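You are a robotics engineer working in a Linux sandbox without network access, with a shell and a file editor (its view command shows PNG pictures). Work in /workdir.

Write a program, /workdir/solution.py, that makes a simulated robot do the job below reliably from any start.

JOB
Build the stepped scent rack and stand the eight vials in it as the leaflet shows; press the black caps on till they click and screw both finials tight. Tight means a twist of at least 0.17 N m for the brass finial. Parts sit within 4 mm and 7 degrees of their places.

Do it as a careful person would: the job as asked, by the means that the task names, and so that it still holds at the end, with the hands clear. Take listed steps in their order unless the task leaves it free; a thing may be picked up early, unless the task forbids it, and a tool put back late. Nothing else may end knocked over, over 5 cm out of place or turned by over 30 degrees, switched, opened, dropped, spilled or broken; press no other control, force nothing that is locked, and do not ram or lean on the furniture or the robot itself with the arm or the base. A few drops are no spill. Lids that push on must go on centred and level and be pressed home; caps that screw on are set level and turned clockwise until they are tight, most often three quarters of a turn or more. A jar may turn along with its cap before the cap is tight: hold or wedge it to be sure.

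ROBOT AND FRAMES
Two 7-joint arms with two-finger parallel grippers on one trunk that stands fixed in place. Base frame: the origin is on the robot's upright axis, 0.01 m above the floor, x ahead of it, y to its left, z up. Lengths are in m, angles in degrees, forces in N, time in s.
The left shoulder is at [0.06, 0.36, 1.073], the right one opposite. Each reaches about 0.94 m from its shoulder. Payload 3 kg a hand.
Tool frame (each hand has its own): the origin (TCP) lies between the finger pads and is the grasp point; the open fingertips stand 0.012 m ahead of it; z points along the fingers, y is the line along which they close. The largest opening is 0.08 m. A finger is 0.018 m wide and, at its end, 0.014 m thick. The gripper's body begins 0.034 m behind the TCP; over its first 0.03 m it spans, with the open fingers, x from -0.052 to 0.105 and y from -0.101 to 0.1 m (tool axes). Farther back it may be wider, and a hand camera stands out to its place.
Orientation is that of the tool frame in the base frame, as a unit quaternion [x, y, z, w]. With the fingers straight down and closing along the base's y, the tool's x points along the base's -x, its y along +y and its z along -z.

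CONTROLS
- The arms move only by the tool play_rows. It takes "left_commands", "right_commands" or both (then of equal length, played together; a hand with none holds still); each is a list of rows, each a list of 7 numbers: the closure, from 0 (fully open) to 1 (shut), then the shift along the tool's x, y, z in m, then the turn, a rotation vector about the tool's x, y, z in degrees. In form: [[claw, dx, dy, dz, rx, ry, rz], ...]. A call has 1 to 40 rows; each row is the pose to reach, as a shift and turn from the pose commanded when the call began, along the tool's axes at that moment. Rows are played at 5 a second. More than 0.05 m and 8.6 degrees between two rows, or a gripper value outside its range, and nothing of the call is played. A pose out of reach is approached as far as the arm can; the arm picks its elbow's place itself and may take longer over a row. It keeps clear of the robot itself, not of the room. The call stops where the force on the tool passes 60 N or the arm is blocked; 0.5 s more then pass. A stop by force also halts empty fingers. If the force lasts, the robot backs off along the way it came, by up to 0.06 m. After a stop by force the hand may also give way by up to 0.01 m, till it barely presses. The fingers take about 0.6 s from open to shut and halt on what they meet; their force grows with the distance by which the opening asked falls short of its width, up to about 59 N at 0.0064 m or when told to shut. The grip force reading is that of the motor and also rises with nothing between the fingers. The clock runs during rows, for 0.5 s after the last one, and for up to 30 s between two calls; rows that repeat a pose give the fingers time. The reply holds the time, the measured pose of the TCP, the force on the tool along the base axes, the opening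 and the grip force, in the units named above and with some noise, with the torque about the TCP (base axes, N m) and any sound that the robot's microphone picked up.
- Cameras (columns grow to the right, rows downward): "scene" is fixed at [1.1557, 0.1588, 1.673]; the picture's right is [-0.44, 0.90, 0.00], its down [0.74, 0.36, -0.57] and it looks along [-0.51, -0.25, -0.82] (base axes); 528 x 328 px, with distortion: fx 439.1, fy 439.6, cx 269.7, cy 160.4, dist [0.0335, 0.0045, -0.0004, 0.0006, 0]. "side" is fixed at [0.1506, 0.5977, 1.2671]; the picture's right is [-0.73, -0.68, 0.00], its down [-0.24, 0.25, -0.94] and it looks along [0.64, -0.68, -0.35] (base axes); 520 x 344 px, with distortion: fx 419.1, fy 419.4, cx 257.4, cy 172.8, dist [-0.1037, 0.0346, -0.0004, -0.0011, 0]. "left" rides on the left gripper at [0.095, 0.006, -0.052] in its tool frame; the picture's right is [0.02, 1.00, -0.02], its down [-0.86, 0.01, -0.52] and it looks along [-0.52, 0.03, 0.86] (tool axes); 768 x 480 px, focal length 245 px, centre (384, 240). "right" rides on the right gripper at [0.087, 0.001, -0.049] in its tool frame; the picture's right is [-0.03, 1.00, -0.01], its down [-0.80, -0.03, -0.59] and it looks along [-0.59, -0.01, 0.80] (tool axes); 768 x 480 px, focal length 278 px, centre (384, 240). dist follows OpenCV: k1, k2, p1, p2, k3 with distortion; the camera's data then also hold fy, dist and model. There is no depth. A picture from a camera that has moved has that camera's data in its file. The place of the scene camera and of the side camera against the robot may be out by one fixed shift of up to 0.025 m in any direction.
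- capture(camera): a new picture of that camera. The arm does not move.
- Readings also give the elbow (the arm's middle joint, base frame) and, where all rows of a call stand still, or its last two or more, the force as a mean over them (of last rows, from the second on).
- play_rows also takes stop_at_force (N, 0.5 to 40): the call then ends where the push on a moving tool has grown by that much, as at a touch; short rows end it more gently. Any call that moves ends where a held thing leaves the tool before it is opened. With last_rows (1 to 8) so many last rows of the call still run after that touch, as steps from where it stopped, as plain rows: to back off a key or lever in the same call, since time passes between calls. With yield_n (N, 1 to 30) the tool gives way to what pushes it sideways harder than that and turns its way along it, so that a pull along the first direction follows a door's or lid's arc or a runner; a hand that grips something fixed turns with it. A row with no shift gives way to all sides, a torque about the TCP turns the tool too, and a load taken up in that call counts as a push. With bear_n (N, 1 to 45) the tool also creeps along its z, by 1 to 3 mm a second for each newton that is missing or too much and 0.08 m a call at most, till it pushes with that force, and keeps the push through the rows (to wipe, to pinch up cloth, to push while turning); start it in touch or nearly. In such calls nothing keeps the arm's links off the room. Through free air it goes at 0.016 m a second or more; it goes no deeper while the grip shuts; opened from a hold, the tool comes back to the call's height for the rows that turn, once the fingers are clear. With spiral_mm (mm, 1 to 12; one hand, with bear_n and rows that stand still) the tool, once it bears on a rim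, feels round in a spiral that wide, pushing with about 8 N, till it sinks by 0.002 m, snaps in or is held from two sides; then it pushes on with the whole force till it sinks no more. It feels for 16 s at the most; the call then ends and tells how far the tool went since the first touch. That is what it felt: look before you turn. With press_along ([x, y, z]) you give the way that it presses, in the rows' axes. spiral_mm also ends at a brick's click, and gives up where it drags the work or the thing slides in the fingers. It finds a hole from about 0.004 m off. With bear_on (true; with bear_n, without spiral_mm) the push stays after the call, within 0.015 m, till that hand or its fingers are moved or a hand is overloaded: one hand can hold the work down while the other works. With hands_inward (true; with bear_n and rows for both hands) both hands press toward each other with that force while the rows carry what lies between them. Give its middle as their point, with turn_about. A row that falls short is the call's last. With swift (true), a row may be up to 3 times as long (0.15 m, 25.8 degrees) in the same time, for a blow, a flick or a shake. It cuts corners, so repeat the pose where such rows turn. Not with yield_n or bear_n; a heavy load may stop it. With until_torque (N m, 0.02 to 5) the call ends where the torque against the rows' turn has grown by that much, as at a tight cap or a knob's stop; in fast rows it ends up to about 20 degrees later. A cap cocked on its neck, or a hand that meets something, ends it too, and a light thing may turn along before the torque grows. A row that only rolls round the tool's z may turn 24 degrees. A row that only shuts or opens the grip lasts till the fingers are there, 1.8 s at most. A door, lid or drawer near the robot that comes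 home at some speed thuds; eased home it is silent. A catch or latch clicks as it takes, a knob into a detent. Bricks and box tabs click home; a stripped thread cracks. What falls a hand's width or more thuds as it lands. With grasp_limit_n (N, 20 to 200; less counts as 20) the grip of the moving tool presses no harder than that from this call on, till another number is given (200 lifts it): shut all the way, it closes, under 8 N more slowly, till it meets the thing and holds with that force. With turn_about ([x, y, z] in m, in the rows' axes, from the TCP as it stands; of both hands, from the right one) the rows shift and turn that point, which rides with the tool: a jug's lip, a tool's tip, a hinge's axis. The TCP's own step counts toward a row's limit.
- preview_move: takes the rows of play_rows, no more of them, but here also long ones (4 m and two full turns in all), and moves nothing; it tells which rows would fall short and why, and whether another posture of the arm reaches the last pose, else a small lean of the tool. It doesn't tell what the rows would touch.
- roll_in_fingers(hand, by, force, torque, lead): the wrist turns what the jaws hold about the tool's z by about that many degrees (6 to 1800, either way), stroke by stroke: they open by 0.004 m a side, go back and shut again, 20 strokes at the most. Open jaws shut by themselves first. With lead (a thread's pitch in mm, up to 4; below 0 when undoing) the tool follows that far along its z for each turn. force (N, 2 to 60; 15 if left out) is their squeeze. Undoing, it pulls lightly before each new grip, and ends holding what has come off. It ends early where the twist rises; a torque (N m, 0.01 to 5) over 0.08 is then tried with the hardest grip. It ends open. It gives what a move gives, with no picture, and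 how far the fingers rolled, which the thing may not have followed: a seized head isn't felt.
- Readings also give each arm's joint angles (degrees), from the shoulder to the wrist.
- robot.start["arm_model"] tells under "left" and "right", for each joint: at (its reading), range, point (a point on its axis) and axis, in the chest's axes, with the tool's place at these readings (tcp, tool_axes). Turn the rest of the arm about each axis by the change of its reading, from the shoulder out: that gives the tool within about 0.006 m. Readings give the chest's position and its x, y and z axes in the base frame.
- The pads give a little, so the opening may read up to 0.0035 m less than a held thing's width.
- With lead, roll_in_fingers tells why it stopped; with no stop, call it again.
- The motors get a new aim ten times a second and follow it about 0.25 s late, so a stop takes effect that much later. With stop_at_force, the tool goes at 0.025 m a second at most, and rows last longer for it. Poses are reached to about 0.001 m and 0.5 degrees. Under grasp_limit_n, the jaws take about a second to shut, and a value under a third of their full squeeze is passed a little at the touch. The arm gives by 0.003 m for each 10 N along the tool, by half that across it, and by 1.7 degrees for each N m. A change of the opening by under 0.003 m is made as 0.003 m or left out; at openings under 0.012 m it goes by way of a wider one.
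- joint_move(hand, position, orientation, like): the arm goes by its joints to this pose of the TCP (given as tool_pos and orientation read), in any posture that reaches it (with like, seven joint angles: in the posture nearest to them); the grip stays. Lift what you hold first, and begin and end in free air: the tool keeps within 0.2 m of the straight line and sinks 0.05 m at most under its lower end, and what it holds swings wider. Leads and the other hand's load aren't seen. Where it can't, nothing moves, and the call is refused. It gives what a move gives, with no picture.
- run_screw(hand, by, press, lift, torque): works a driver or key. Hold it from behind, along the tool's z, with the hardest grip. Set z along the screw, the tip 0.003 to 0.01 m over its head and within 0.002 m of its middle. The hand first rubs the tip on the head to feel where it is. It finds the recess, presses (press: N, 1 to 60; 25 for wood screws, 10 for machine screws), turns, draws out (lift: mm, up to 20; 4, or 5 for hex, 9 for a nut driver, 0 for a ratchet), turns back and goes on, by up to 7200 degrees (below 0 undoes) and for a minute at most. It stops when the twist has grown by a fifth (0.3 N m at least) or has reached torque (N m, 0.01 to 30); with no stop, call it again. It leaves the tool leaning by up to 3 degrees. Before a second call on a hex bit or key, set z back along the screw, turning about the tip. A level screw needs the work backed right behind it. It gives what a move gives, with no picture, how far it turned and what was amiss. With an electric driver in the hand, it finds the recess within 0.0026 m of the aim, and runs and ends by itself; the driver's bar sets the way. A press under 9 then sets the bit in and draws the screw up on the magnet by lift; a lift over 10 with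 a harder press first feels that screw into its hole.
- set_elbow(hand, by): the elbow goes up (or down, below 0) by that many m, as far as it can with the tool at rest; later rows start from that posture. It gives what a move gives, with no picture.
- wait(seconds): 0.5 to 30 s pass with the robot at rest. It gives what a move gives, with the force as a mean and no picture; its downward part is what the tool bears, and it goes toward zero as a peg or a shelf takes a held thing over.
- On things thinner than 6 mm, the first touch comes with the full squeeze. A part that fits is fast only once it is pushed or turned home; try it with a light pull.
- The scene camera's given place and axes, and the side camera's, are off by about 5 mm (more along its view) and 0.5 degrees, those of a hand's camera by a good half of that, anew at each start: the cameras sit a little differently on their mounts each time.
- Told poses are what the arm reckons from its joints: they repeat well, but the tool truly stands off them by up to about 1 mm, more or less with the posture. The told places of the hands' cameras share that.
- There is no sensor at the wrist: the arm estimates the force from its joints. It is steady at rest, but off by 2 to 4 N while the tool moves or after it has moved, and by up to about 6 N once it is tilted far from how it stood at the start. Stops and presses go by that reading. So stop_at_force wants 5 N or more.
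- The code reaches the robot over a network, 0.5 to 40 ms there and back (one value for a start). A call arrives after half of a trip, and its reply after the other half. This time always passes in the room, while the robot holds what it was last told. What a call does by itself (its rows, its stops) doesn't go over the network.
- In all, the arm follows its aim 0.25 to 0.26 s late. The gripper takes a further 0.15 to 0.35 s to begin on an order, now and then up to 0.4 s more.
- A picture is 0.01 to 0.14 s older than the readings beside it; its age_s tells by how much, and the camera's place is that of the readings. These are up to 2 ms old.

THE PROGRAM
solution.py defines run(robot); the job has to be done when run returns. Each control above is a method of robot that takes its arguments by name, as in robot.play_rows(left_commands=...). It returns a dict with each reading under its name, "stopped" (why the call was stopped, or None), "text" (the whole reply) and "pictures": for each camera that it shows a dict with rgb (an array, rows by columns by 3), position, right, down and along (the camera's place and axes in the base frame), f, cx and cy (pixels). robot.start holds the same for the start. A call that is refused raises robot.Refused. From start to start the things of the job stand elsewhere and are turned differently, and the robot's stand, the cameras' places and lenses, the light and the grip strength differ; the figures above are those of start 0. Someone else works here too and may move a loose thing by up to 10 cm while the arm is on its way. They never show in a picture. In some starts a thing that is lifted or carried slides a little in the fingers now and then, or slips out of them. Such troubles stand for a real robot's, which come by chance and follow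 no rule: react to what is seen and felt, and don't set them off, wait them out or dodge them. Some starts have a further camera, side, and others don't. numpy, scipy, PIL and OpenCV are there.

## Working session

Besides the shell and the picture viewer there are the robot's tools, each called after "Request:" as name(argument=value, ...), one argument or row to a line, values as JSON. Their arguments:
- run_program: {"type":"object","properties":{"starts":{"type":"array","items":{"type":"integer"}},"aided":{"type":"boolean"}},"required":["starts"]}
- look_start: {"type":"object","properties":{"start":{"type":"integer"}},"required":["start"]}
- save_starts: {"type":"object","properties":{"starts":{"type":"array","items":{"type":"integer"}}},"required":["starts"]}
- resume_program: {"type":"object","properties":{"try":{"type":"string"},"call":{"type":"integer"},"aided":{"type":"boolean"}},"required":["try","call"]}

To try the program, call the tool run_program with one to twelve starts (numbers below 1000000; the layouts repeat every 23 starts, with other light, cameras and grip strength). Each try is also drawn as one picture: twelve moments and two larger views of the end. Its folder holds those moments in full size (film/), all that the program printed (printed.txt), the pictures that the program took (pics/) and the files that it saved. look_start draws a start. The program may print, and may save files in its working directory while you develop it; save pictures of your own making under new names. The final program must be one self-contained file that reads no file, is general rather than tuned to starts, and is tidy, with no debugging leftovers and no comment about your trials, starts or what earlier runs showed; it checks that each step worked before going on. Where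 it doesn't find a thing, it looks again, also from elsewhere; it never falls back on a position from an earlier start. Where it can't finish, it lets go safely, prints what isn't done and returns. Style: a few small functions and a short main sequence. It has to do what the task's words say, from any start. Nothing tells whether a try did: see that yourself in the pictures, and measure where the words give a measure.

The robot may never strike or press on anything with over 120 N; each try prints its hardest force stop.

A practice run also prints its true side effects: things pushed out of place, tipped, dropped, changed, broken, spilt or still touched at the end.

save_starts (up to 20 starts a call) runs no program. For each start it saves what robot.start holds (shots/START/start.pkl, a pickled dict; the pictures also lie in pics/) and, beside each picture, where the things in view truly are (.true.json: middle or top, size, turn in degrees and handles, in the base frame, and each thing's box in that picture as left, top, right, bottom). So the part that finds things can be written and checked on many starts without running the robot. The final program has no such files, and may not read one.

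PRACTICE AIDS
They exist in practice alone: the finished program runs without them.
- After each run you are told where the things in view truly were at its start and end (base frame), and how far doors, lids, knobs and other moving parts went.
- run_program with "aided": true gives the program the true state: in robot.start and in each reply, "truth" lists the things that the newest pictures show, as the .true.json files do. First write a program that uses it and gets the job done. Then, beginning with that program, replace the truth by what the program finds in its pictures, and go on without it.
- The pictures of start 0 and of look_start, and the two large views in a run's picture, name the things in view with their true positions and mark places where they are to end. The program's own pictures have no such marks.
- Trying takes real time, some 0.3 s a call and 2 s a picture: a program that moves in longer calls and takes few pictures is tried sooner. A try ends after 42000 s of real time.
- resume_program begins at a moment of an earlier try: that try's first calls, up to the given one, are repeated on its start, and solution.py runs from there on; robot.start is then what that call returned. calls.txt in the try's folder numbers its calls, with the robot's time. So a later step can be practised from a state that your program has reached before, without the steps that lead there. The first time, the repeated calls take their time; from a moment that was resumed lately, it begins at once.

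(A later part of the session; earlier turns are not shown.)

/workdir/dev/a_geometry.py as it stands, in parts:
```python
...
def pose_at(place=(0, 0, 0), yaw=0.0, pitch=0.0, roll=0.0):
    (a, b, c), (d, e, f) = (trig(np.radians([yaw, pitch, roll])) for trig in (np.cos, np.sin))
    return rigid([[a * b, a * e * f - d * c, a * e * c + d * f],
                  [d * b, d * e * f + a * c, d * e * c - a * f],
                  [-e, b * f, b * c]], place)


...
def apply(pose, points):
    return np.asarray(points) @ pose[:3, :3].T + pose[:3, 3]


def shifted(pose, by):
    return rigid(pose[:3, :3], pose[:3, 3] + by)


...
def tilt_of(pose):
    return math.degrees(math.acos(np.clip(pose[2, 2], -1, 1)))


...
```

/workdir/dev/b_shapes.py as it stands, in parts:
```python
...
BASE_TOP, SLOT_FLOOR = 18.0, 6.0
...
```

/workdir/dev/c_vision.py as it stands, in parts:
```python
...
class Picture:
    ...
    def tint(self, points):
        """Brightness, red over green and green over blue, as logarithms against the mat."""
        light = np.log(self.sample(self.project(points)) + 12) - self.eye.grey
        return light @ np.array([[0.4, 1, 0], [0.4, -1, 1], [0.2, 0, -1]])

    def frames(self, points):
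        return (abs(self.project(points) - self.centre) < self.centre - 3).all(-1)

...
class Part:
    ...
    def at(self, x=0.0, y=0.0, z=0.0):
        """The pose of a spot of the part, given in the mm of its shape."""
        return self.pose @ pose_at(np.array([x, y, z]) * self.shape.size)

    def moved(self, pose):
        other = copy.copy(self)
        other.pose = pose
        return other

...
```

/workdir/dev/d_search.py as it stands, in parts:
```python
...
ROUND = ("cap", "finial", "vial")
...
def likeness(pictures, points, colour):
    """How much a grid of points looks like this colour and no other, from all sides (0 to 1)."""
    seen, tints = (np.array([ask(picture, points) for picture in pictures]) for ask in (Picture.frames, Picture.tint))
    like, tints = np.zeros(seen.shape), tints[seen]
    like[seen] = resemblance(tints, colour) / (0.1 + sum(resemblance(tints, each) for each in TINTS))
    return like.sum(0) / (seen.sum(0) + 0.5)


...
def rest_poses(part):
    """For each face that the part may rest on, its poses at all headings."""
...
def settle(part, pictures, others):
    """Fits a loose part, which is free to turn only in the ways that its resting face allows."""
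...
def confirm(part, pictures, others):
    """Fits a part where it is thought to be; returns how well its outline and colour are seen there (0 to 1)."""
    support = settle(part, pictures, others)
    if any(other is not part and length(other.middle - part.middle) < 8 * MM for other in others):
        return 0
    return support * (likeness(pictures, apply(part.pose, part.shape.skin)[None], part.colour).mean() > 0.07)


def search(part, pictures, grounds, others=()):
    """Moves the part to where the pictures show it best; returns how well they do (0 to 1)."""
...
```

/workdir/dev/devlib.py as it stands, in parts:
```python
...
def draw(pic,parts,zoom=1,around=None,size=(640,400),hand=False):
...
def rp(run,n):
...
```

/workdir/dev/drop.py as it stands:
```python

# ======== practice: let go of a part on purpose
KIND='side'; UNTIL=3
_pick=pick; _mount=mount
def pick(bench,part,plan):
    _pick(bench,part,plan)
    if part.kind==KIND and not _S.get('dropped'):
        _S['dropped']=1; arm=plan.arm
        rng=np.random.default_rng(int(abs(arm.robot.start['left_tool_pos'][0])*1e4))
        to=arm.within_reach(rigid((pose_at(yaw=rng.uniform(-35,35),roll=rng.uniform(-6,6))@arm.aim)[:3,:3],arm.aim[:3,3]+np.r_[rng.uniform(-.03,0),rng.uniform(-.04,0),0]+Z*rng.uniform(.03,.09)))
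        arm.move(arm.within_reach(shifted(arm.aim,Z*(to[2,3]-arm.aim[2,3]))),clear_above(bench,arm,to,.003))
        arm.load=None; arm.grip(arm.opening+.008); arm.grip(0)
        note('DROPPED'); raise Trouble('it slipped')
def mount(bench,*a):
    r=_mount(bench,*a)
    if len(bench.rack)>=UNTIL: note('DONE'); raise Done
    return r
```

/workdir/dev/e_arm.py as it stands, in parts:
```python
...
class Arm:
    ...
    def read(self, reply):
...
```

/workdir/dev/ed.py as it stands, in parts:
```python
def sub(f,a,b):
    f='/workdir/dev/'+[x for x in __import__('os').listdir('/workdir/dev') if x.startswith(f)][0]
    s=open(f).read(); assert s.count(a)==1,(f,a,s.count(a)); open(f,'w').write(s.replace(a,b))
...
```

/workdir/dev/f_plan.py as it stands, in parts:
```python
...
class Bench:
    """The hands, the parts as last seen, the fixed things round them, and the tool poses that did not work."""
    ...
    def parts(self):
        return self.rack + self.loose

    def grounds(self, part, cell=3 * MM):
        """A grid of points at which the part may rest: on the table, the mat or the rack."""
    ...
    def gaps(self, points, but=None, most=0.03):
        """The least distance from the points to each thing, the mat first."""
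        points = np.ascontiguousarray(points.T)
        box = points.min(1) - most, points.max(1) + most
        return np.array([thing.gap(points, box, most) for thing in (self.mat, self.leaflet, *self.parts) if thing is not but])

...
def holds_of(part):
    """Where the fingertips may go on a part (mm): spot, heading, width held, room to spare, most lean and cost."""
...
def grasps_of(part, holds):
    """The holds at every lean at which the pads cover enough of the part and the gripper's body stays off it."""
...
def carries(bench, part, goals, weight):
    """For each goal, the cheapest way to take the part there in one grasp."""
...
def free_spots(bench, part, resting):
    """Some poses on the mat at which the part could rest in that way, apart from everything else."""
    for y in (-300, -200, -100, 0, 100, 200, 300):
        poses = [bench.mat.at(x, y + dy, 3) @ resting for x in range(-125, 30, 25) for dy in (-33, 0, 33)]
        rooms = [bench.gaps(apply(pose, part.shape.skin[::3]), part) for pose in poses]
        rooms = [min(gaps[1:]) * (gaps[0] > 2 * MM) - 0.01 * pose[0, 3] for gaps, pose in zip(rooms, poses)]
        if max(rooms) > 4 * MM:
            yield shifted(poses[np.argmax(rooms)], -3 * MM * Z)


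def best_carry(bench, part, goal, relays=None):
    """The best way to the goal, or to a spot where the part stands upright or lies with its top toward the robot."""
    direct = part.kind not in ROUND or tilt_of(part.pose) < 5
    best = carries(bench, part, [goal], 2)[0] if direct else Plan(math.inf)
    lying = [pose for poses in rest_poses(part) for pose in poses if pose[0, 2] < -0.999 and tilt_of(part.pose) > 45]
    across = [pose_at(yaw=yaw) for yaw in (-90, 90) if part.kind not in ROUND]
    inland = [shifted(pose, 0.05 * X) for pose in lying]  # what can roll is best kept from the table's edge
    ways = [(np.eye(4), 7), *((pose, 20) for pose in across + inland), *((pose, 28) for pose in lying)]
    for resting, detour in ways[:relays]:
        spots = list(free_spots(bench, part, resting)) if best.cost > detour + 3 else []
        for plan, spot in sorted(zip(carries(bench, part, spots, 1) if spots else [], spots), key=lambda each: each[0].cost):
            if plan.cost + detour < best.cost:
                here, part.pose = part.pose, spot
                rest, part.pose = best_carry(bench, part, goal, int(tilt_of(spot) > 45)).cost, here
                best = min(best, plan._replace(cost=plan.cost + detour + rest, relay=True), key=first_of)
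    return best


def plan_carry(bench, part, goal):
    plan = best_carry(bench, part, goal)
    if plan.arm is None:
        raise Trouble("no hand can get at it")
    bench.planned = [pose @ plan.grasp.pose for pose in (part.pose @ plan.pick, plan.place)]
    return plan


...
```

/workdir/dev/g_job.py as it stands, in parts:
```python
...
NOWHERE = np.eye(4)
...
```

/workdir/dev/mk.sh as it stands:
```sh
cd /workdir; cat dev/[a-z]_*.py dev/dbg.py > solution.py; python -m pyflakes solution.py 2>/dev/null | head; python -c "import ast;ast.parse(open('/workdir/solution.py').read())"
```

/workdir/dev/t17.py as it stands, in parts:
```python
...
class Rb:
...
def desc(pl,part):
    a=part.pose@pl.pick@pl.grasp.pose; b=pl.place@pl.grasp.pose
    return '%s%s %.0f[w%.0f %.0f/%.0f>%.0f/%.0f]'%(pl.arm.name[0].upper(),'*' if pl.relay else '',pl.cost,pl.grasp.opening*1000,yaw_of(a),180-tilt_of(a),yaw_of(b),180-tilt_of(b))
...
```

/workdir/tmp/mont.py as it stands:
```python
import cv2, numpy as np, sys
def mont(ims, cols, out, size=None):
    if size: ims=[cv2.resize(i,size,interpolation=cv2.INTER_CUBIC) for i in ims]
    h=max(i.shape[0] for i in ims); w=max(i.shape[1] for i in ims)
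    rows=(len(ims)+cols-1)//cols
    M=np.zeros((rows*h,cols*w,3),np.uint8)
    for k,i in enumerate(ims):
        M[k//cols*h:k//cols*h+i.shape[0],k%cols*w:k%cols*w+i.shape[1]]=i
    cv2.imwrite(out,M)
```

```bash
cd /workdir; python dev/log.py 032 | cut -c1-1500; cat dev/devlib.py | head -70
```

```text
### 032_start12 found(brass finial 0.72 [541.9 -144.7 832.8] yaw 0.4 tilt 22) lf0.62|S39/14 HEARD@52/16(heard: thud) DROPPED@53/16() TROUBLE@53/16(oak side: it slipped) found(oak side 0.37 [789.3 -288.8 875.6] yaw -86.0 tilt 10) found(green vial 0.55 [651.8 135.6 838.] yaw 74.8 tilt 89) set(0.33 d[-2.5 -4.4 1.8] r[0.3 1.7 2.7]) sought@88/28(0.95 d[-42.8 139.4 -73.2] r[12.7 -107.7 140.4]) TROUBLE@88/28(oak side: no hand can get at it) found(green vial 0.54 [651.7 135.7 838.5] yaw 77.3 tilt 92) TROUBLE@114/38(oak side: no hand can get at it) found(green vial 0.54 [651.7 135.4 838.] yaw 73.4 tilt 90) TROUBLE@141/48(oak side: no hand can get at it) found(green vial 0.52 [652. 135.6 838.5] yaw 76.2 tilt 91) TROUBLE@167/58(oak side: no hand can get at it)
Not done: oak side: no hand can get at it. That step and those after it are left undone.

### 032_start19 lf0.54|S39/14 DROPPED@53/16() TROUBLE@53/16(oak side: it slipped) found(oak side 0.74 [803.7 -198.3 887.4] yaw 170.2 tilt 15) right 15[w58/67 80/3>-96/18] placed(0.81 d[0.8 -0.1 1.6] r[-0.1 0. -0.4])|S107/31 DONE@130/36()

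### 032_start2 lf0.34|S39/14 DROPPED@53/16() TROUBLE@53/16(oak side: it slipped) found(oak side 0.38 [804.9 -739.5 885.6] yaw -84.0 tilt 13) found(oak side 0.43 [773.4 -754.3 890.4] yaw -87.5 tilt 48) TROUBLE@81/26(oak side: no hand can get at it) found(oak side 0.30 [558.6 -228.6 884.7] yaw 86.3 tilt 10) found(oak side 0.30 [557.6 -256.9 884.5] yaw -93.9 tilt 10) set(0.23 d[-3.9 -3.7 0.8] r[3.1 -1.5 -0.2]) sought@116/38(0.47 d[283.1 -194.2 -26.1] r[-69.9 4.2 8.]) TROUBLE@116/38(oak side: it is not seen) found(oak side 0.40 [783. -441.2 862.6] yaw 99.1 tilt 12) found(oak side 0.49 [796.2 -747.4 883.1] yaw 80.0 tilt 45) TROUBLE@142/48(oak side: no hand can get at it) OFF@159/53([-1.7 0.3 -2.6] [0.3 -0.2 -0.3]) found(oak side 0.45 [797.4 -775.3 870.2] yaw -94.2 tilt 61) found(oak side 0.43 [778.5 -729.1 886.3] yaw -94.6 tilt 56) TROUBLE@168/58(oak side: no hand can get at it)
Not done: oak side: no hand can get at it. That step and those after it are left undone.

### 032_start6 lf0.54|S39/14 HEARD@53/16(heard: crash) DROPPED@53/16() TROUBLE@53/16(oak side: it slipped) found(pink vial 0.00 [879.3 -506.6 839.5] yaw -2.7 tilt 106) slid@98/29(0.79 d[-1.1 -0.2 3.4] r[0.2 -2.4 0.1])|S107/31 DONE@130/36()
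import glob,pickle,sys,json,os,time
sys.path.insert(0,'/workdir/tmp')
from mont import mont
for f in sorted(glob.glob('/workdir/dev/[a-z]_*.py')): exec(compile(open(f).read(),f,'exec'))
np.set_printoptions(precision=4,suppress=True,linewidth=170)
STARTS=[1,3,4,5,7,8,9,11,14,16,19,21]
def eye_for(s,h):
    st=pickle.load(open(f'/workdir/shots/{s}/start.pkl','rb'))
    T=rigid(Rotation.from_quat(st[h+'_orientation']).as_matrix(),st[h+'_tool_pos'])
    return Eye(inverse(T)@told_pose(st['pictures'][h]))
def pics(d,names,eye):
    out=[]
    for n in names:
        p=pickle.load(open(f'/workdir/runs/{d}/{n}.pkl','rb')); out.append(Picture(p,eye,p['open']))
    return out
def survey_set(s,redo=False):
    R=pics(f'006_start{s}','o0 o1 o2 s0 s1 s2 s3 s4'.split(),eye_for(s,'right')); L=pics(f'006_start{s}','s5 s6 s7'.split(),eye_for(s,'left'))
    f=f'/workdir/tmp/err{s}.pkl'
    if redo or not os.path.exists(f):
        calibrate(R[0].eye,R); calibrate(L[0].eye,L); pickle.dump((R[0].eye.error,L[0].eye.error),open(f,'wb'))
    R[0].eye.error,L[0].eye.error=pickle.load(open(f,'rb'))
    return R,L,pickle.load(open(f'/workdir/runs/006_start{s}/truth.pkl','rb'))
def draw(pic,parts,zoom=1,around=None,size=(640,400),hand=False):
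    c=pic.centre if around is None else pic.project(np.array(around))
    A=np.array([[-zoom,0,size[0]/2+zoom*c[0]],[0,-zoom,size[1]/2+zoom*c[1]]],float)
    im=cv2.warpAffine(pic.rgb[...,::-1].copy(),A,size,flags=cv2.INTER_CUBIC)
    P=[apply(pic.tool,pic.hand.creases[:,0])] if hand else []
    for part in parts:
        p=apply(part.pose,part.shape.outline(apply(inverse(part.pose),pic.pose[:3,3]))[0]); P.append(p[pic.shows(p,[o for o in parts if o is not part])])
    for p in P:
        for u in pic.project(p)@A[:,:2].T+A[:,2]:
            if abs(u).max()<5000: cv2.circle(im,tuple(int(round(k*8)) for k in u),6 if zoom>1.5 else 3,(0,255,0),-1,cv2.LINE_AA,3)
    return im
def white(P):
    P[0].eye.grey=np.log(np.percentile([p.rgb[::8,::8] for p in P[:3]],97,axis=(0,1,2))+12)-(0.78,0.83,0.84)
def truth_parts(T,sc):
    out=[]
    for k in T:
        n=k['name']; kind='side' if 'side' in n else 'vial' if 'vial' in n else 'cap' if 'cap' in n else n
        col={'side':'oak','cap':'black','vial':n.split()[0]}.get(kind,'maple')
        p=Part(kind,col,pose_at(yaw=k['yaw']+90),sc); p.pose=shifted(p.pose,k['centre']-p.middle); p.tilt=k['tilt']; out.append(p)
    return out
def load_parts(s): return [Part(*a) for a in pickle.load(open(f'/workdir/tmp/parts{s}.pkl','rb'))]
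def setup(s):
    R,L,T=survey_set(s); P=R[3:]+L
    base=Part('base','walnut',*pickle.load(open(f'/workdir/tmp/base{s}.pkl','rb'))); sc=base.shape.scale
    pts=apply(base.pose,grid(np.linspace(-140,-80,8),np.linspace(-170,340,40),[0])[:,:,0]*sc*MM)
    for Q in (R,L):
        Q[0].eye.grey=np.log(12+np.median(np.concatenate([p.sample(p.project(pts))[p.frames(pts)] for p in Q]),0))
    mat=Part('mat','grey',base.at(-38.5),sc)
    g=apply(mat.pose,grid(np.arange(-.19,.17,.003),np.arange(-.44,.44,.003),[0])[:,:,0])
    g[...,2]-=0.008*(mat.gaps(g)>0.007)
    return R,L,T,P,base,sc,mat,g
def rp(run,n):
    d=pickle.load(open(glob.glob(f'/workdir/runs/{run}*/p{n:03d}.pkl')[0] if '_' not in str(run) else f'/workdir/runs/{run}/p{n:03d}.pkl','rb'))
    e=Eye(d['eye'][0]); e.error,e.grey=d['eye'][1:]; T=d['told']
    p=Picture(dict(rgb=cv2.imdecode(d['png'],1),f=d['f'],cx=d['centre'][0]+.5,cy=d['centre'][1]+.5,right=T[:3,0],down=T[:3,1],along=T[:3,2],position=T[:3,3]),e,round(d['open'],4))
    p.d=d
    if 'parts' in d:
        p.parts=[Part(*a) for a in d['parts']]; p.rack=p.parts[:d['rack']]
        for q,h in zip(p.parts,d['held']): q.held=h
    return p
def held_cases(run,kind=None):
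    "pairs of in-hand pictures with the part (nominal held pose)"
    out=[]
    for l in open(f'/workdir/runs/{run}/printed.txt'):
        w=l.split()
        if len(w)>2 and w[1]=='held' and w[2]!='again' and (kind is None or kind in l):
            n=int(w[0].split('/')[1]); P=[rp(run,n-1),rp(run,n)]
            q=[q for q in P[0].parts[P[0].d['rack']:] if q.held is not None][0]
```

```bash
cd /workdir && cat > dev/t31.py <<'EOF'
exec(open('/workdir/dev/devlib.py').read())
def note(*a): pass
ims=[]
for run,c in (('032_start2',(0.71,-0.14,0.86)),('032_start12',(0.676,0.08,0.845))):
    for n in (21,22,23):
        p=rp(run,n); ims.append(draw(p,[],1.6,c,(420,320)))
cv2.imwrite('/workdir/tmp/v.png',np.vstack([np.hstack(ims[:3]),np.hstack(ims[3:])]))
EOF
python dev/t31.py
```

```text
(no output)
```

View /workdir/tmp/v.png

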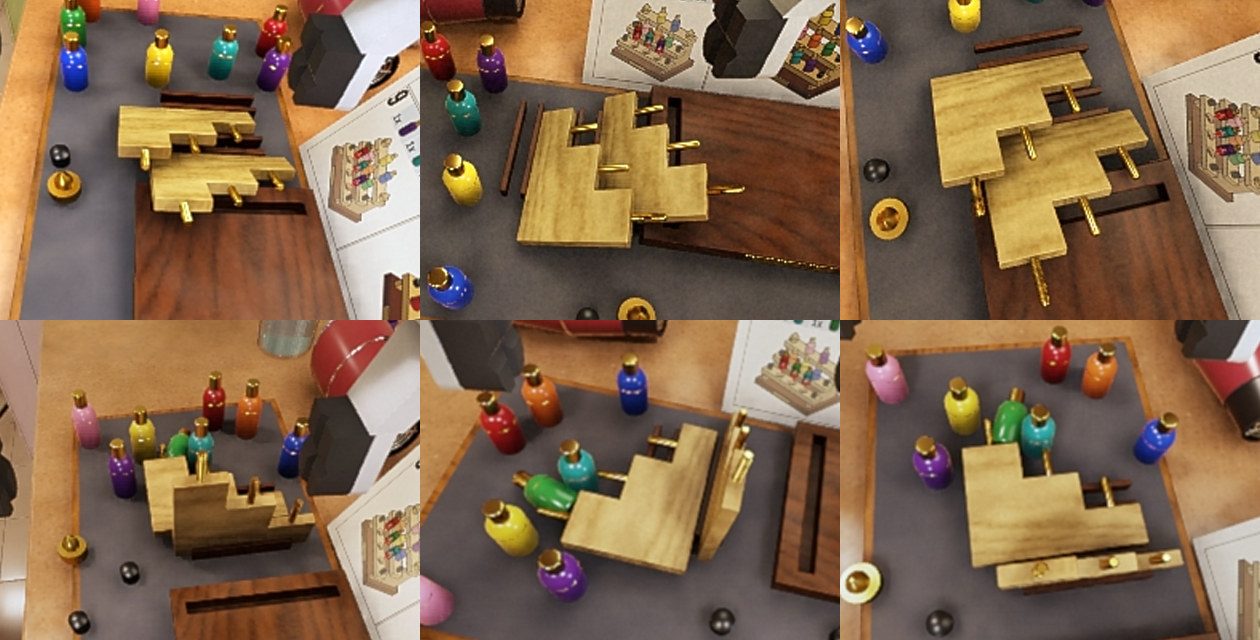

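```bash
cd /workdir && cat > dev/t32.py <<'EOF'
exec(open('/workdir/dev/devlib.py').read())
def note(*a): pass
for run,cs in (('032_start2',[(0.699, -0.114, 0.859),(0.721, -0.165, 0.862)]),('032_start12',[(0.676,0.08,0.845)])):
    P=[rp(run,n) for n in range(17,27)]
    last={'right':rp(run,29).eye,'left':rp(run,36).eye}
    for p in P: p.eye=last[p.d['arm']]
    q=rp(run,29); parts=q.parts; print(q.d['arm'],rp(run,36).d['arm'])
    side=[p for p in parts if p.kind=='side'][0]; out=[]
    for c in cs:
        best=(0,None)
        for poses in list(rest_poses(side))[1:]:
            for pose in poses:
                if abs(abs(pose[0,0])-1)>.01: continue
                for roll in (-20,-10,0,10,20):
                    t=side.moved(pose_at(roll=roll)@pose); t.pose=shifted(t.pose,c-t.middle)
                    s=settle(t,P,[]); best=max(best,(s,t),key=first_of)
        s,t=best; out.append(t.pose)
        pts=apply(t.pose,np.array([[x,0,z] for x in(0,20,40) for z in(15,30,45)])*t.shape.size)
        print(run,round(s,2),t.middle,tilt_of(t.pose),np.median([p.tint(pts[None])[0] for p in P if p.frames(pts).all()],(0,1)),likeness(P,pts[None],'oak').mean(),likeness(P,pts[None],'maple').mean())
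    pickle.dump(out,open(f'/workdir/tmp/flat_{run}.pkl','wb'))
EOF
python dev/t32.py; cat dev/t30.py
```

```text
right left
032_start2 0.68 [ 0.6993 -0.1145  0.8585] 67.18114387080217 [0.6011 0.0648 0.5521] 0.056757413470509256 0.49226535133541677
032_start2 0.64 [ 0.7214 -0.166   0.8605] 61.910772202291994 [0.4837 0.1018 0.5818] 0.10724613451473587 0.3606204433947535
right left
032_start12 0.61 [0.6757 0.0798 0.8448] 86.00365996051197 [0.5098 0.0337 0.4329] 0.13648686314342812 0.47945570797318304
"planner on overturned parts: python dev/t30.py run pic kind n"
exec(open('/workdir/dev/t17.py').read().split('for s in map')[0])
run,n,kind,cnt=sys.argv[1],int(sys.argv[2]),sys.argv[3],int(sys.argv[4])
p=rp(run,n); rb=Rb(1); B=Bench([Arm(rb,'right'),Arm(rb,'left')],p.parts[0],p.parts[p.d['rack']:]); B.rack=p.rack; b=B.base
part=[q for q in B.loose if q.kind==kind][0]
G={'side':b.at(0,90,6),'cap':b.at(0,90,75.7),'finial':b.at(40,90,103.8),'vial':b.at(40,28,94)}[kind]
rng=np.random.default_rng(n); R=[q for f in rest_poses(part) for q in f if tilt_of(q)>5]
for k in range(cnt):
    while k:
        g=B.grounds(part)[0].reshape(-1,3); g=g[rng.integers(len(g))]; part.pose=shifted(R[rng.integers(len(R))],g)
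        loc=apply(inverse(b.pose),g)/MM
        if loc[0]<70 and abs(loc[1])<330 and B.gaps(apply(part.pose,part.shape.skin)+3*MM*Z,part).min()>2*MM: break
    out='%s t%.0f a%.0f:'%(np.round(apply(inverse(b.pose),part.middle)/MM).astype(int),tilt_of(part.pose),math.degrees(math.atan2(part.pose[1,2],part.pose[0,2]))); t=time.time()
    for j in range(4):
        try: pl=plan_carry(B,part,G)
        except Trouble: out+=' FAIL'; break
        out+=' '+desc(pl,part)+'t%.0f'%tilt_of(pl.place); part.pose=pl.place
        if 5<tilt_of(pl.place)<20: part.pose=pose_at(pl.place[:3,3]-2*MM*Z)
        if not pl.relay: break
    print(out,'%.0fs'%(time.time()-t),flush=True)
```

```bash
cd /workdir && (timeout 550 python dev/t30.py 032_start12 40 side 8 > tmp/a.txt 2>&1 &) ; timeout 550 python dev/t30.py 032_start19 15 side 8; sleep 20; cat tmp/a.txt
```

```text
[  9 213  50] t1 a89: R 2[w19 172/1>-6/0]t0 0s
[-192 -158   -3] t90 a-18: FAIL 2s
[-141  -20    5] t90 a144: R* 48[w68 144/42>-6/48]t0 R 1[w19 84/0>-6/0]t0 3s
[-204  -53   -3] t90 a-36: FAIL 2s
[-138  -23    5] t90 a36: R* 49[w68 36/42>-6/48]t0 R 1[w19 84/0>-6/0]t0 2s
[-195  -95   -3] t90 a-48: FAIL 2s
[-210   -8   -3] t90 a-174: L* 76[w68 -174/50>-6/40]t0 R 4[w19 84/0>174/0]t0 2s
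[-192 -140   -3] t90 a-30: FAIL 2s
[ 30 -17 -16] t105 a-177: FAIL 2s
[-204  187   -3] t90 a-42: FAIL 2s
[-195 -320   -3] t90 a48: FAIL 2s
[-192  -35   -3] t90 a-24: R 47[w71 -24/42>93/48]t0 2s
[-138  235    5] t90 a72: FAIL 2s
```

```bash
cd /workdir && cat dev/ed.py && grep -n "62.6" dev/f_plan.py && grep -n "likeness(" dev/*.py | grep -v "^dev/[tx]"
```

```text
def sub(f,a,b):
    f='/workdir/dev/'+[x for x in __import__('os').listdir('/workdir/dev') if x.startswith(f)][0]
    s=open(f).read(); assert s.count(a)==1,(f,a,s.count(a)); open(f,'w').write(s.replace(a,b))
def between(f,a,b,new):
    f='/workdir/dev/'+[x for x in __import__('os').listdir('/workdir/dev') if x.startswith(f)][0]
    s=open(f).read(); i=s.index(a); j=s.index(b,i) if b else len(s); open(f,'w').write(s[:i]+new+s[j:])
68:        return faces + [((28.4, y, 66 - abs(y)), yaw, 62.6, 10, 50, 5 + abs(y)) for y in (0, -5, 5) for yaw in (90, 270)]
dev/d_search.py:18:def likeness(pictures, points, colour):
dev/d_search.py:58:    like = likeness(pictures, layer, part.colour)
dev/d_search.py:92:    return support * (likeness(pictures, apply(part.pose, part.shape.skin)[None], part.colour).mean() > 0.07)
```

```bash
cd /workdir && python - <<'EOF'
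exec(open('dev/ed.py').read())
sub('f_','62.6, 10, 50, 5 + abs(y))','62.6, 10, 110, 5 + abs(y))')
sub('d_','''def likeness(pictures, points, colour):
''','''def colour_at(part, pose):
    """The colour that a part shows at a pose: a side that lies flat catches the light, and then looks like a rail."""
    return "maple" if part.kind == "side" and tilt_of(pose) > 45 else part.colour


def likeness(pictures, points, colour):
''')
sub('d_','''    like = likeness(pictures, layer, part.colour)
    for other in others:
        like[other.gaps(layer) < cell] = 0
    for poses in rest_poses(part):
''','''    free = np.all([other.gaps(layer) >= cell for other in others], 0)
    likes = {colour: free * likeness(pictures, layer, colour) for colour in {colour_at(part, each[0]) for each in rest_poses(part)}}
    for poses in rest_poses(part):
        like = likes[colour_at(part, poses[0])]
''')
sub('d_','apply(part.pose, part.shape.skin)[None], part.colour).mean()','apply(part.pose, part.shape.skin)[None], colour_at(part, part.pose)).mean()')
EOF
cat > dev/t33.py <<'EOF'
exec(open('/workdir/dev/t17.py').read().split('for s in map')[0])
def note(*a): pass
for run in ('032_start2','032_start12'):
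    P=[rp(run,n) for n in range(17,27)]
    last={'right':rp(run,29).eye,'left':rp(run,36).eye}
    for p in P: p.eye=last[p.d['arm']]
    p=rp(run,16); rb=Rb(1); B=Bench([Arm(rb,'right'),Arm(rb,'left')],p.parts[0],p.parts[1:])
    lost=[q for q in B.loose if confirm(q,P,B.parts)<.55]
    for q in lost: q.pose=NOWHERE
    for q in lost:
        t=time.time(); s=search(q,P,B.grounds(q),B.parts); print(run,q.name,round(s,2),q.middle,round(tilt_of(q.pose)),'%.0fs'%(time.time()-t))
    for part in [q for q in lost if q.kind=='side']:
        out=''; keep=part.pose
        for j in range(4):
            try: pl=plan_carry(B,part,B.base.at(0,90,6))
            except Trouble: out+=' FAIL'; break
            out+=' '+desc(pl,part)+'t%.0f'%tilt_of(pl.place); part.pose=pl.place
            if not pl.relay: break
        print(out); part.pose=keep
EOF
(timeout 500 python dev/t30.py 032_start12 40 side 8 > tmp/a.txt 2>&1; timeout 300 python dev/t30.py 032_start19 15 side 8 >> tmp/a.txt 2>&1) & timeout 550 python dev/t33.py; wait; cat tmp/a.txt
```

```text
032_start2 oak side 0.64 [ 0.7214 -0.1659  0.8606] 62 17s
032_start2 oak side 0.67 [ 0.6994 -0.1146  0.8578] 66 16s
 R 15[w72 -94/44>86/18]t0
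 R 20[w72 -94/26>86/40]t0
032_start12 oak side 0.7 [0.6757 0.0798 0.845 ] 86 6s
032_start12 green vial 0.64 [0.6517 0.1356 0.8379] 89 1s
 FAIL
[ 30 -17 -16] t105 a-177: FAIL 2s
[-204  187   -3] t90 a-42: FAIL 3s
[-195 -320   -3] t90 a48: FAIL 2s
[-192  -35   -3] t90 a-24: R 47[w71 -24/42>93/48]t0 2s
[-138  235    5] t90 a72: FAIL 2s
[-141  -77    5] t90 a-6: FAIL 2s
[-195   91   -3] t90 a-36: FAIL 3s
[-183  175   -3] t90 a42: FAIL 2s
[  9 213  50] t1 a89: R 2[w19 172/1>-6/0]t0 0s
[-192 -158   -3] t90 a-18: FAIL 2s
[-141  -20    5] t90 a144: R* 48[w68 144/42>-6/48]t0 R 1[w19 84/0>-6/0]t0 3s
[-204  -53   -3] t90 a-36: FAIL 2s
[-138  -23    5] t90 a36: R* 49[w68 36/42>-6/48]t0 R 1[w19 84/0>-6/0]t0 2s
[-195  -95   -3] t90 a-48: FAIL 2s
[-210   -8   -3] t90 a-174: L* 76[w68 -174/50>-6/40]t0 R 4[w19 84/0>174/0]t0 2s
[-192 -140   -3] t90 a-30: FAIL 2s
```

```bash
cd /workdir && python - <<'EOF'
exec(open('dev/ed.py').read())
sub('f_','''    """Some poses on the mat at which the part could rest in that way, apart from everything else."""
''','''    """Some poses at which the part could rest in that way, apart from everything else."""
    if part.kind == "side" and tilt_of(resting) > 45:
        yield bench.base.at(-15, 45, BASE_TOP) @ resting
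''')
sub('f_','for pose in lying]  # what can roll','for pose in lying if part.kind in ROUND]  # what can roll')
EOF
(timeout 500 python dev/t30.py 032_start12 40 side 8 > tmp/a.txt 2>&1; timeout 300 python dev/t30.py 032_start19 15 side 8 >> tmp/a.txt 2>&1) & timeout 550 python dev/t33.py;  timeout 300 python dev/t30.py 032_start19 33 side 8; wait; cat tmp/a.txt
```

```text
032_start2 oak side 0.64 [ 0.7214 -0.1659  0.8606] 62 17s
032_start2 oak side 0.67 [ 0.6994 -0.1146  0.8578] 66 17s
 R 15[w72 -94/44>86/18]t0
 R 20[w72 -94/26>86/40]t0
032_start12 oak side 0.7 [0.6757 0.0798 0.845 ] 86 6s
032_start12 green vial 0.64 [0.6517 0.1356 0.8379] 89 1s
 FAIL
[ -3 143  52] t4 a-97: R 3[w19 175/4>-6/0]t0 0s
[-207  295   -3] t90 a60: FAIL 2s
[-189  259   -3] t90 a-72: FAIL 3s
[-192  310   -3] t90 a-42: FAIL 3s
[-207 -107   -3] t90 a48: R* 46[w68 48/42>-6/48]t0 R 1[w19 84/0>-6/0]t0 3s
[-135  -14    5] t90 a-72: FAIL 2s
[-189   22   -3] t90 a30: R* 46[w68 30/42>-6/48]t0 R 1[w19 84/0>-6/0]t0 3s
[-204 -278   -3] t90 a78: FAIL 3s
[ 30 -17 -16] t105 a-177: FAIL 2s
[-204  187   -3] t90 a-42: FAIL 2s
[-195 -320   -3] t90 a48: FAIL 2s
[-192  -35   -3] t90 a-24: R 47[w71 -24/42>93/48]t0 2s
[-138  235    5] t90 a72: FAIL 2s
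[-141  -77    5] t90 a-6: L* 100[w71 -6/0>-177/0]t90 L* 61[w71 -177/50>-87/40]t0 R 1[w20 3/0>3/0]t0 6s
[-195   91   -3] t90 a-36: FAIL 2s
[-183  175   -3] t90 a42: FAIL 2s
[  9 213  50] t1 a89: R 2[w19 172/1>-6/0]t0 0s
[-192 -158   -3] t90 a-18: FAIL 2s
[-141  -20    5] t90 a144: R* 48[w68 144/42>-6/48]t0 R 1[w19 84/0>-6/0]t0 4s
[-204  -53   -3] t90 a-36: FAIL 2s
[-138  -23    5] t90 a36: R* 49[w68 36/42>-6/48]t0 R 1[w19 84/0>-6/0]t0 3s
[-195  -95   -3] t90 a-48: FAIL 2s
[-210   -8   -3] t90 a-174: L* 76[w68 -174/50>-6/40]t0 R 4[w19 84/0>174/0]t0 2s
[-192 -140   -3] t90 a-30: FAIL 2s
```

```bash
cd /workdir && cat > dev/t34.py <<'EOF'
exec(open('/workdir/dev/t17.py').read().split('for s in map')[0])
for run,n in (('032_start19',33),('032_start12',15)):
    p=rp(run,n); rb=Rb(1); B=Bench([Arm(rb,'right'),Arm(rb,'left')],p.parts[0],p.parts[p.d['rack']:]); B.rack=p.rack; b=B.base
    part=[q for q in B.loose if q.kind=='side'][0]; B.loose=[part]
    print([(round(g.cost),round(180-tilt_of(g.pose)),round(g.pose[1,2],1),round(g.pose[1,3]*1e3)) for g in grasps_of(part,holds_of(part)) if g.width>.05 and tilt_of(g.pose)<145])
    lying = [pose for poses in rest_poses(part) for pose in poses if pose[0, 2] < -0.999]
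    for r in lying:
        spot=b.at(-15,45,BASE_TOP)@r
        part.pose=spot; pl=best_carry(B,part,b.at(0,90,6),1); print('rest',pl.cost,desc(pl,part) if pl.arm else '')
        for a in (0,60,120,180,240,300):
            part.pose=b.at(-135,-14,0)@pose_at(yaw=a)@r
            pl=carries(B,part,[spot],1)[0]; print('  ',a,desc(pl,part) if pl.arm else 'FAIL')
EOF
python dev/t34.py
```

```text
[(5, 40, np.float64(-0.6), 4), (5, 40, np.float64(0.6), -4), (5, 48, np.float64(-0.7), 5), (5, 48, np.float64(0.7), -5), (5, 65, np.float64(-0.9), 6), (5, 65, np.float64(0.9), -6), (5, 90, np.float64(-1.0), 7), (5, 90, np.float64(1.0), -7), (5, 110, np.float64(-0.9), 7), (5, 110, np.float64(0.9), -7), (5, 40, np.float64(0.6), -4), (5, 40, np.float64(-0.6), 4), (5, 48, np.float64(0.7), -5), (5, 48, np.float64(-0.7), 5), (5, 65, np.float64(0.9), -6), (5, 65, np.float64(-0.9), 6), (5, 90, np.float64(1.0), -7), (5, 90, np.float64(-1.0), 7), (5, 110, np.float64(0.9), -7), (5, 110, np.float64(-0.9), 7), (10, 40, np.float64(-0.6), 0), (10, 40, np.float64(0.6), -9), (10, 48, np.float64(-0.7), 1), (10, 65, np.float64(-0.9), 2), (10, 90, np.float64(-1.0), 2), (10, 110, np.float64(-0.9), 2), (10, 40, np.float64(0.6), -9), (10, 40, np.float64(-0.6), 0), (10, 48, np.float64(0.7), -10), (10, 48, np.float64(-0.7), 1), (10, 65, np.float64(0.9), -11), (10, 65, np.float64(-0.9), 2), (10, 90, np.float64(1.0), -12), (10, 90, np.float64(-1.0), 2), (10, 110, np.float64(0.9), -11), (10, 110, np.float64(-0.9), 2), (10, 40, np.float64(-0.6), 9), (10, 40, np.float64(0.6), 0), (10, 48, np.float64(0.7), -1), (10, 65, np.float64(0.9), -2), (10, 90, np.float64(1.0), -2), (10, 110, np.float64(0.9), -2), (10, 40, np.float64(0.6), 0), (10, 40, np.float64(-0.6), 9), (10, 48, np.float64(0.7), -1), (10, 48, np.float64(-0.7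), 10), (10, 65, np.float64(0.9), -2), (10, 65, np.float64(-0.9), 11), (10, 90, np.float64(1.0), -2), (10, 90, np.float64(-1.0), 12), (10, 110, np.float64(0.9), -2), (10, 110, np.float64(-0.9), 11)]
rest 61.425512690776095 R* 61[w68 174/42>-96/48]
   0 R 15[w68 174/0>174/0]
   60 FAIL
   120 FAIL
   180 R 13[w68 -6/0>174/0]
   240 R 13[w68 54/0>174/0]
   300 R 13[w68 114/0>174/0]
rest inf 
   0 R 10[w68 -6/0>-6/0]
   60 R 10[w68 54/0>-6/0]
   120 R 11[w68 114/0>-6/0]
   180 R 12[w68 174/0>-6/0]
   240 FAIL
   300 R 35[w68 -66/0>-6/0]
[(5, 40, np.float64(-0.6), 4), (5, 40, np.float64(0.6), -4), (5, 48, np.float64(-0.7), 5), (5, 48, np.float64(0.7), -5), (5, 65, np.float64(-0.9), 6), (5, 65, np.float64(0.9), -6), (5, 90, np.float64(-1.0), 7), (5, 90, np.float64(1.0), -7), (5, 110, np.float64(-0.9), 7), (5, 110, np.float64(0.9), -7), (5, 40, np.float64(0.6), -4), (5, 40, np.float64(-0.6), 4), (5, 48, np.float64(0.7), -5), (5, 48, np.float64(-0.7), 5), (5, 65, np.float64(0.9), -6), (5, 65, np.float64(-0.9), 6), (5, 90, np.float64(1.0), -7), (5, 90, np.float64(-1.0), 7), (5, 110, np.float64(0.9), -7), (5, 110, np.float64(-0.9), 7), (10, 40, np.float64(-0.6), 0), (10, 40, np.float64(0.6), -9), (10, 48, np.float64(-0.7), 0), (10, 48, np.float64(0.7), -10), (10, 65, np.float64(-0.9), 1), (10, 90, np.float64(-1.0), 2), (10, 110, np.float64(-0.9), 2), (10, 40, np.float64(0.6), -9), (10, 40, np.float64(-0.6), 0), (10, 48, np.float64(0.7), -10), (10, 48, np.float64(-0.7), 0), (10, 65, np.float64(0.9), -11), (10, 65, np.float64(-0.9), 1), (10, 90, np.float64(1.0), -12), (10, 90, np.float64(-1.0), 2), (10, 110, np.float64(0.9), -11), (10, 110, np.float64(-0.9), 2), (10, 40, np.float64(-0.6), 9), (10, 40, np.float64(0.6), 0), (10, 48, np.float64(-0.7), 10), (10, 48, np.float64(0.7), 0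), (10, 65, np.float64(0.9), -1), (10, 90, np.float64(1.0), -2), (10, 110, np.float64(0.9), -2), (10, 40, np.float64(0.6), 0), (10, 40, np.float64(-0.6), 9), (10, 48, np.float64(0.7), 0), (10, 48, np.float64(-0.7), 10), (10, 65, np.float64(0.9), -1), (10, 65, np.float64(-0.9), 11), (10, 90, np.float64(1.0), -2), (10, 90, np.float64(-1.0), 12), (10, 110, np.float64(0.9), -2), (10, 110, np.float64(-0.9), 11)]
rest 53.086267336231394 L* 53[w71 -178/42>-88/48]
   0 L 13[w71 -178/0>-178/0]
   60 R 31[w71 62/0>2/0]
   120 FAIL
   180 L 12[w71 2/0>-178/0]
   240 R 12[w71 62/0>-178/0]
   300 R 12[w71 122/0>-178/0]
rest 53.22968629085894 R* 53[w71 -178/42>92/48]
   0 R 10[w71 2/0>2/0]
   60 R 10[w71 62/0>2/0]
   120 R 11[w71 122/0>2/0]
   180 L 11[w71 -178/0>2/0]
   240 FAIL
   300 L 31[w71 -58/0>2/0]
```

```bash
cd /workdir; bash dev/mk.sh; cat dev/drop.py >> solution.py
```

```text
(no output)
```

Request:
run_program(
  starts=[2,1,15,20],
)

```text
start 2: the program ran to its end; ended at 276 s after 134 calls; force stops 0; side effects: none; picture: runs/033_start2/film.png
truly, at the start (base frame, m): stepped side middle [0.721, -0.133, 0.886], turned 88.0 degrees; stepped side middle [0.726, -0.055, 0.886], turned 86.0 degrees; three well rail middle [0.661, -0.517, 0.847], turned 90.0 degrees; red essence vial middle [0.804, 0.031, 0.859], turned 7.0 degrees; teal essence vial middle [0.746, -0.004, 0.859], turned -89.0 degrees; purple essence vial middle [0.794, -0.019, 0.859], turned 67.0 degrees; three well rail middle [0.574, -0.493, 0.847], turned 82.0 degrees; pink essence vial middle [0.68, 0.084, 0.859], turned -36.0 degrees; orange essence vial middle [0.616, 0.085, 0.859], turned -49.0 degrees; green essence vial middle [0.601, 0.037, 0.859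], turned -153.0 degrees; two well rail middle [0.751, -0.506, 0.847], turned 98.0 degrees; yellow essence vial middle [0.682, -0.016, 0.859], turned 161.0 degrees; blue essence vial middle [0.603, -0.023, 0.859], turned 71.0 degrees; black pin cap middle [0.569, -0.267, 0.841], turned -175.0 degrees; black pin cap middle [0.582, -0.3, 0.841], turned -164.0 degrees; black pin cap middle [0.593, -0.116, 0.841], turned -125.0 degrees
truly, at the end (base frame, m): stepped side middle [0.71, -0.352, 0.892], turned -94.0 degrees; stepped side middle [0.721, -0.176, 0.892], turned -94.0 degrees; three well rail middle [0.661, -0.517, 0.847], turned 90.0 degrees; red essence vial middle [0.804, 0.031, 0.859], turned 7.0 degrees; teal essence vial middle [0.746, -0.004, 0.859], turned -89.0 degrees; purple essence vial middle [0.794, -0.019, 0.859], turned 67.0 degrees; three well rail middle [0.574, -0.493, 0.847], turned 82.0 degrees; pink essence vial middle [0.68, 0.084, 0.859], turned -36.0 degrees; orange essence vial middle [0.616, 0.085, 0.859], turned -49.0 degrees; green essence vial middle [0.601, 0.037, 0.859], turned -153.0 degrees; two well rail middle [0.751, -0.506, 0.847], turned 98.0 degrees; yellow essence vial middle [0.682, -0.016, 0.859], turned 161.0 degrees; blue essence vial middle [0.603, -0.023, 0.859], turned 71.0 degrees; black pin cap middle [0.569, -0.267, 0.841], turned -175.0 degrees; black pin cap middle [0.582, -0.3, 0.841], turned -164.0 degrees; black pin cap middle [0.593, -0.116, 0.841], turned -125.0 degrees
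                                                                                                                                                                                                                                                                                                                                                                                                                                                                                                                                                                                                                                                                                                                                                                                                                                                                                                                                                                                                                                                                                                                                                                                                                                                                                                                                                                                                                                                                                                                                                                                                                                                                                                                                                                                                                                                                                                                                                                                                                                                                                                                                                                                                                                                                                                                                                                                                                                                                                                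                                                                                                end

start 1: the program ran to its end; ended at 368 s after 165 calls; force stops 0; side effects: none; picture: runs/033_start1/film.png
truly, at the start (base frame, m): stepped side middle [0.761, -0.104, 0.874], turned 85.0 degrees; stepped side middle [0.765, -0.053, 0.874], turned 85.0 degrees; three well rail middle [0.751, -0.495, 0.835], turned 88.0 degrees; red essence vial middle [0.652, 0.075, 0.847], turned 12.0 degrees; green essence vial middle [0.82, -0.003, 0.847], turned -91.0 degrees; orange essence vial middle [0.708, 0.024, 0.847], turned -30.0 degrees; three well rail middle [0.63, -0.488, 0.835], turned 78.0 degrees; pink essence vial middle [0.663, -0.042, 0.847], turned 162.0 degrees; yellow essence vial middle [0.752, 0.043, 0.847], turned -1.0 degrees; teal essence vial middle [0.699, 0.068, 0.847], turned -170.0 degrees; two well rail middle [0.686, -0.493, 0.835], turned 83.0 degrees; purple essence vial middle [0.769, -0.007, 0.847], turned 10.0 degrees; blue essence vial middle [0.657, 0.006, 0.847], turned -158.0 degrees; black pin cap middle [0.604, -0.08, 0.821], turned -12.0 degrees; black pin cap middle [0.6, -0.289, 0.829], turned 122.0 degrees; black pin cap middle [0.635, -0.232, 0.829], turned 85.0 degrees
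truly, at the end (base frame, m): stepped side middle [0.761, -0.104, 0.874], turned 85.0 degrees; stepped side middle [0.788, -0.036, 0.838], turned -171.0 degrees; three well rail middle [0.751, -0.495, 0.835], turned 88.0 degrees; red essence vial middle [0.652, 0.075, 0.847], turned 12.0 degrees; green essence vial middle [0.82, -0.003, 0.847], turned -91.0 degrees; orange essence vial middle [0.708, 0.024, 0.847], turned -30.0 degrees; three well rail middle [0.63, -0.488, 0.835], turned 78.0 degrees; pink essence vial middle [0.663, -0.042, 0.847], turned 162.0 degrees; yellow essence vial middle [0.751, 0.043, 0.847], turned -2.0 degrees; teal essence vial middle [0.699, 0.068, 0.847], turned -170.0 degrees; two well rail middle [0.686, -0.493, 0.835], turned 83.0 degrees; purple essence vial middle [0.781, 0.028, 0.833], turned -16.0 degrees; blue essence vial middle [0.657, 0.006, 0.847], turned -158.0 degrees; black pin cap middle [0.604, -0.08, 0.821], turned -12.0 degrees; black pin cap middle [0.6, -0.289, 0.829], turned 122.0 degrees; black pin cap middle [0.635, -0.232, 0.829], turned 85.0 degrees
                                                                                                                                                                                                                                                                                                                                                                                                                                                                                                                                                                                                                                                                                                                                                                                                                                                                                                                                                                                                                                                                                                                                                                                                                                                                                                                     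                                                                                                                                                                                                                                                                                                                                                                                                                                                                                                                                                                                                                                                                                                                                                                                                                                                                                                                                                                                                                                                                                                                                                                                                                                                                           end

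start 15: the program ran to its end; ended at 473 s after 178 calls; force stops 0; side effects: none; picture: runs/033_start15/film.png
truly, at the start (base frame, m): stepped side middle [0.735, -0.066, 0.886], turned 90.0 degrees; stepped side middle [0.741, 0.0, 0.886], turned 93.0 degrees; three well rail middle [0.692, -0.499, 0.849], turned 76.0 degrees; red essence vial middle [0.799, 0.075, 0.86], turned -112.0 degrees; green essence vial middle [0.773, 0.03, 0.86], turned -103.0 degrees; teal essence vial middle [0.65, 0.079, 0.86], turned 55.0 degrees; three well rail middle [0.79, -0.495, 0.849], turned -104.0 degrees; orange essence vial middle [0.612, -0.025, 0.86], turned 137.0 degrees; yellow essence vial middle [0.636, 0.027, 0.86], turned -45.0 degrees; blue essence vial middle [0.745, 0.079, 0.86], turned -146.0 degrees; two well rail middle [0.637, -0.473, 0.849], turned 81.0 degrees; pink essence vial middle [0.697, 0.075, 0.86], turned 142.0 degrees; purple essence vial middle [0.684, 0.031, 0.86], turned -31.0 degrees; black pin cap middle [0.609, -0.402, 0.842], turned 8.0 degrees; black pin cap middle [0.631, -0.051, 0.842], turned 61.0 degrees; black pin cap middle [0.651, -0.103, 0.842], turned 78.0 degrees
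truly, at the end (base frame, m): stepped side middle [0.735, -0.066, 0.886], turned 90.0 degrees; stepped side middle [0.721, 0.022, 0.881], turned 102.0 degrees; three well rail middle [0.692, -0.499, 0.849], turned 76.0 degrees; red essence vial middle [0.799, 0.075, 0.86], turned -112.0 degrees; green essence vial middle [0.773, 0.03, 0.86], turned -103.0 degrees; teal essence vial middle [0.65, 0.079, 0.86], turned 55.0 degrees; three well rail middle [0.79, -0.495, 0.849], turned -104.0 degrees; orange essence vial middle [0.612, -0.025, 0.86], turned 137.0 degrees; yellow essence vial middle [0.636, 0.027, 0.86], turned -45.0 degrees; blue essence vial middle [0.745, 0.079, 0.86], turned -146.0 degrees; two well rail middle [0.637, -0.473, 0.849], turned 81.0 degrees; pink essence vial middle [0.697, 0.075, 0.86], turned 142.0 degrees; purple essence vial middle [0.684, 0.032, 0.86], turned -31.0 degrees; black pin cap middle [0.609, -0.402, 0.842], turned 8.0 degrees; black pin cap middle [0.631, -0.051, 0.842], turned 61.0 degrees; black pin cap middle [0.651, -0.103, 0.842], turned 78.0 degrees
                                                                                                                                                                                                                                                                                                                                                                                                                                                                                                                                                                                                                                                                                                                                                                                                                                                                                                                                                                                                                                                                                                                                                                                                                                                                                                                             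                                                                                                                                                                                                                                                                                                                                                                                                                                                                                                                                                                                                                                                                                                                                                                                                                                                                                                                                                                                                                                                                                                                                                                                                                                                                   end

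start 20: the program ran to its end; ended at 394 s after 165 calls; force stops 0; side effects: none; picture: runs/033_start20/film.png
truly, at the start (base frame, m): stepped side middle [0.704, -0.163, 0.882], turned 82.0 degrees; stepped side middle [0.715, -0.115, 0.882], turned 81.0 degrees; three well rail middle [0.637, -0.533, 0.844], turned -85.0 degrees; red essence vial middle [0.753, 0.009, 0.856], turned -72.0 degrees; purple essence vial middle [0.604, 0.011, 0.856], turned 159.0 degrees; teal essence vial middle [0.674, -0.06, 0.856], turned 11.0 degrees; three well rail middle [0.711, -0.55, 0.844], turned 83.0 degrees; yellow essence vial middle [0.717, -0.066, 0.856], turned -90.0 degrees; pink essence vial middle [0.724, 0.034, 0.856], turned 30.0 degrees; blue essence vial middle [0.651, 0.006, 0.856], turned -94.0 degrees; two well rail middle [0.563, -0.545, 0.844], turned 88.0 degrees; orange essence vial middle [0.625, -0.046, 0.856], turned 42.0 degrees; green essence vial middle [0.786, -0.046, 0.856], turned 4.0 degrees; black pin cap middle [0.547, -0.209, 0.83], turned 5.0 degrees; black pin cap middle [0.569, -0.263, 0.838], turned -54.0 degrees; black pin cap middle [0.597, -0.404, 0.838], turned -39.0 degrees
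truly, at the end (base frame, m): stepped side middle [0.704, -0.163, 0.882], turned 82.0 degrees; stepped side middle [0.663, -0.078, 0.846], turned 17.0 degrees; three well rail middle [0.637, -0.533, 0.844], turned -85.0 degrees; red essence vial middle [0.753, 0.009, 0.856], turned -72.0 degrees; purple essence vial middle [0.604, 0.011, 0.856], turned 159.0 degrees; teal essence vial middle [0.674, -0.06, 0.856], turned 11.0 degrees; three well rail middle [0.711, -0.55, 0.844], turned 83.0 degrees; yellow essence vial middle [0.717, -0.066, 0.856], turned -90.0 degrees; pink essence vial middle [0.724, 0.034, 0.856], turned 30.0 degrees; blue essence vial middle [0.651, 0.006, 0.856], turned -94.0 degrees; two well rail middle [0.563, -0.545, 0.844], turned 88.0 degrees; orange essence vial middle [0.638, -0.024, 0.856], turned 41.0 degrees; green essence vial middle [0.786, -0.046, 0.856], turned 4.0 degrees; black pin cap middle [0.547, -0.209, 0.83], turned 5.0 degrees; black pin cap middle [0.569, -0.263, 0.838], turned -54.0 degrees; black pin cap middle [0.597, -0.404, 0.838], turned -39.0 degrees
                                                                                                                                                                                                                                                                                                                                                                                                                                                                                                                                                                                                                                                                                                                                                                                                                                                                                                                                                                                                                                                                                                                                                                                                                                                                                                                        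                                                                                                                                                                                                                                                                                                                                                                                                                                                                                                                                                                                                                                                                                                                                                                                                                                                                                                                                                                                                                                                                                                                                                                                                                                                                        end
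```

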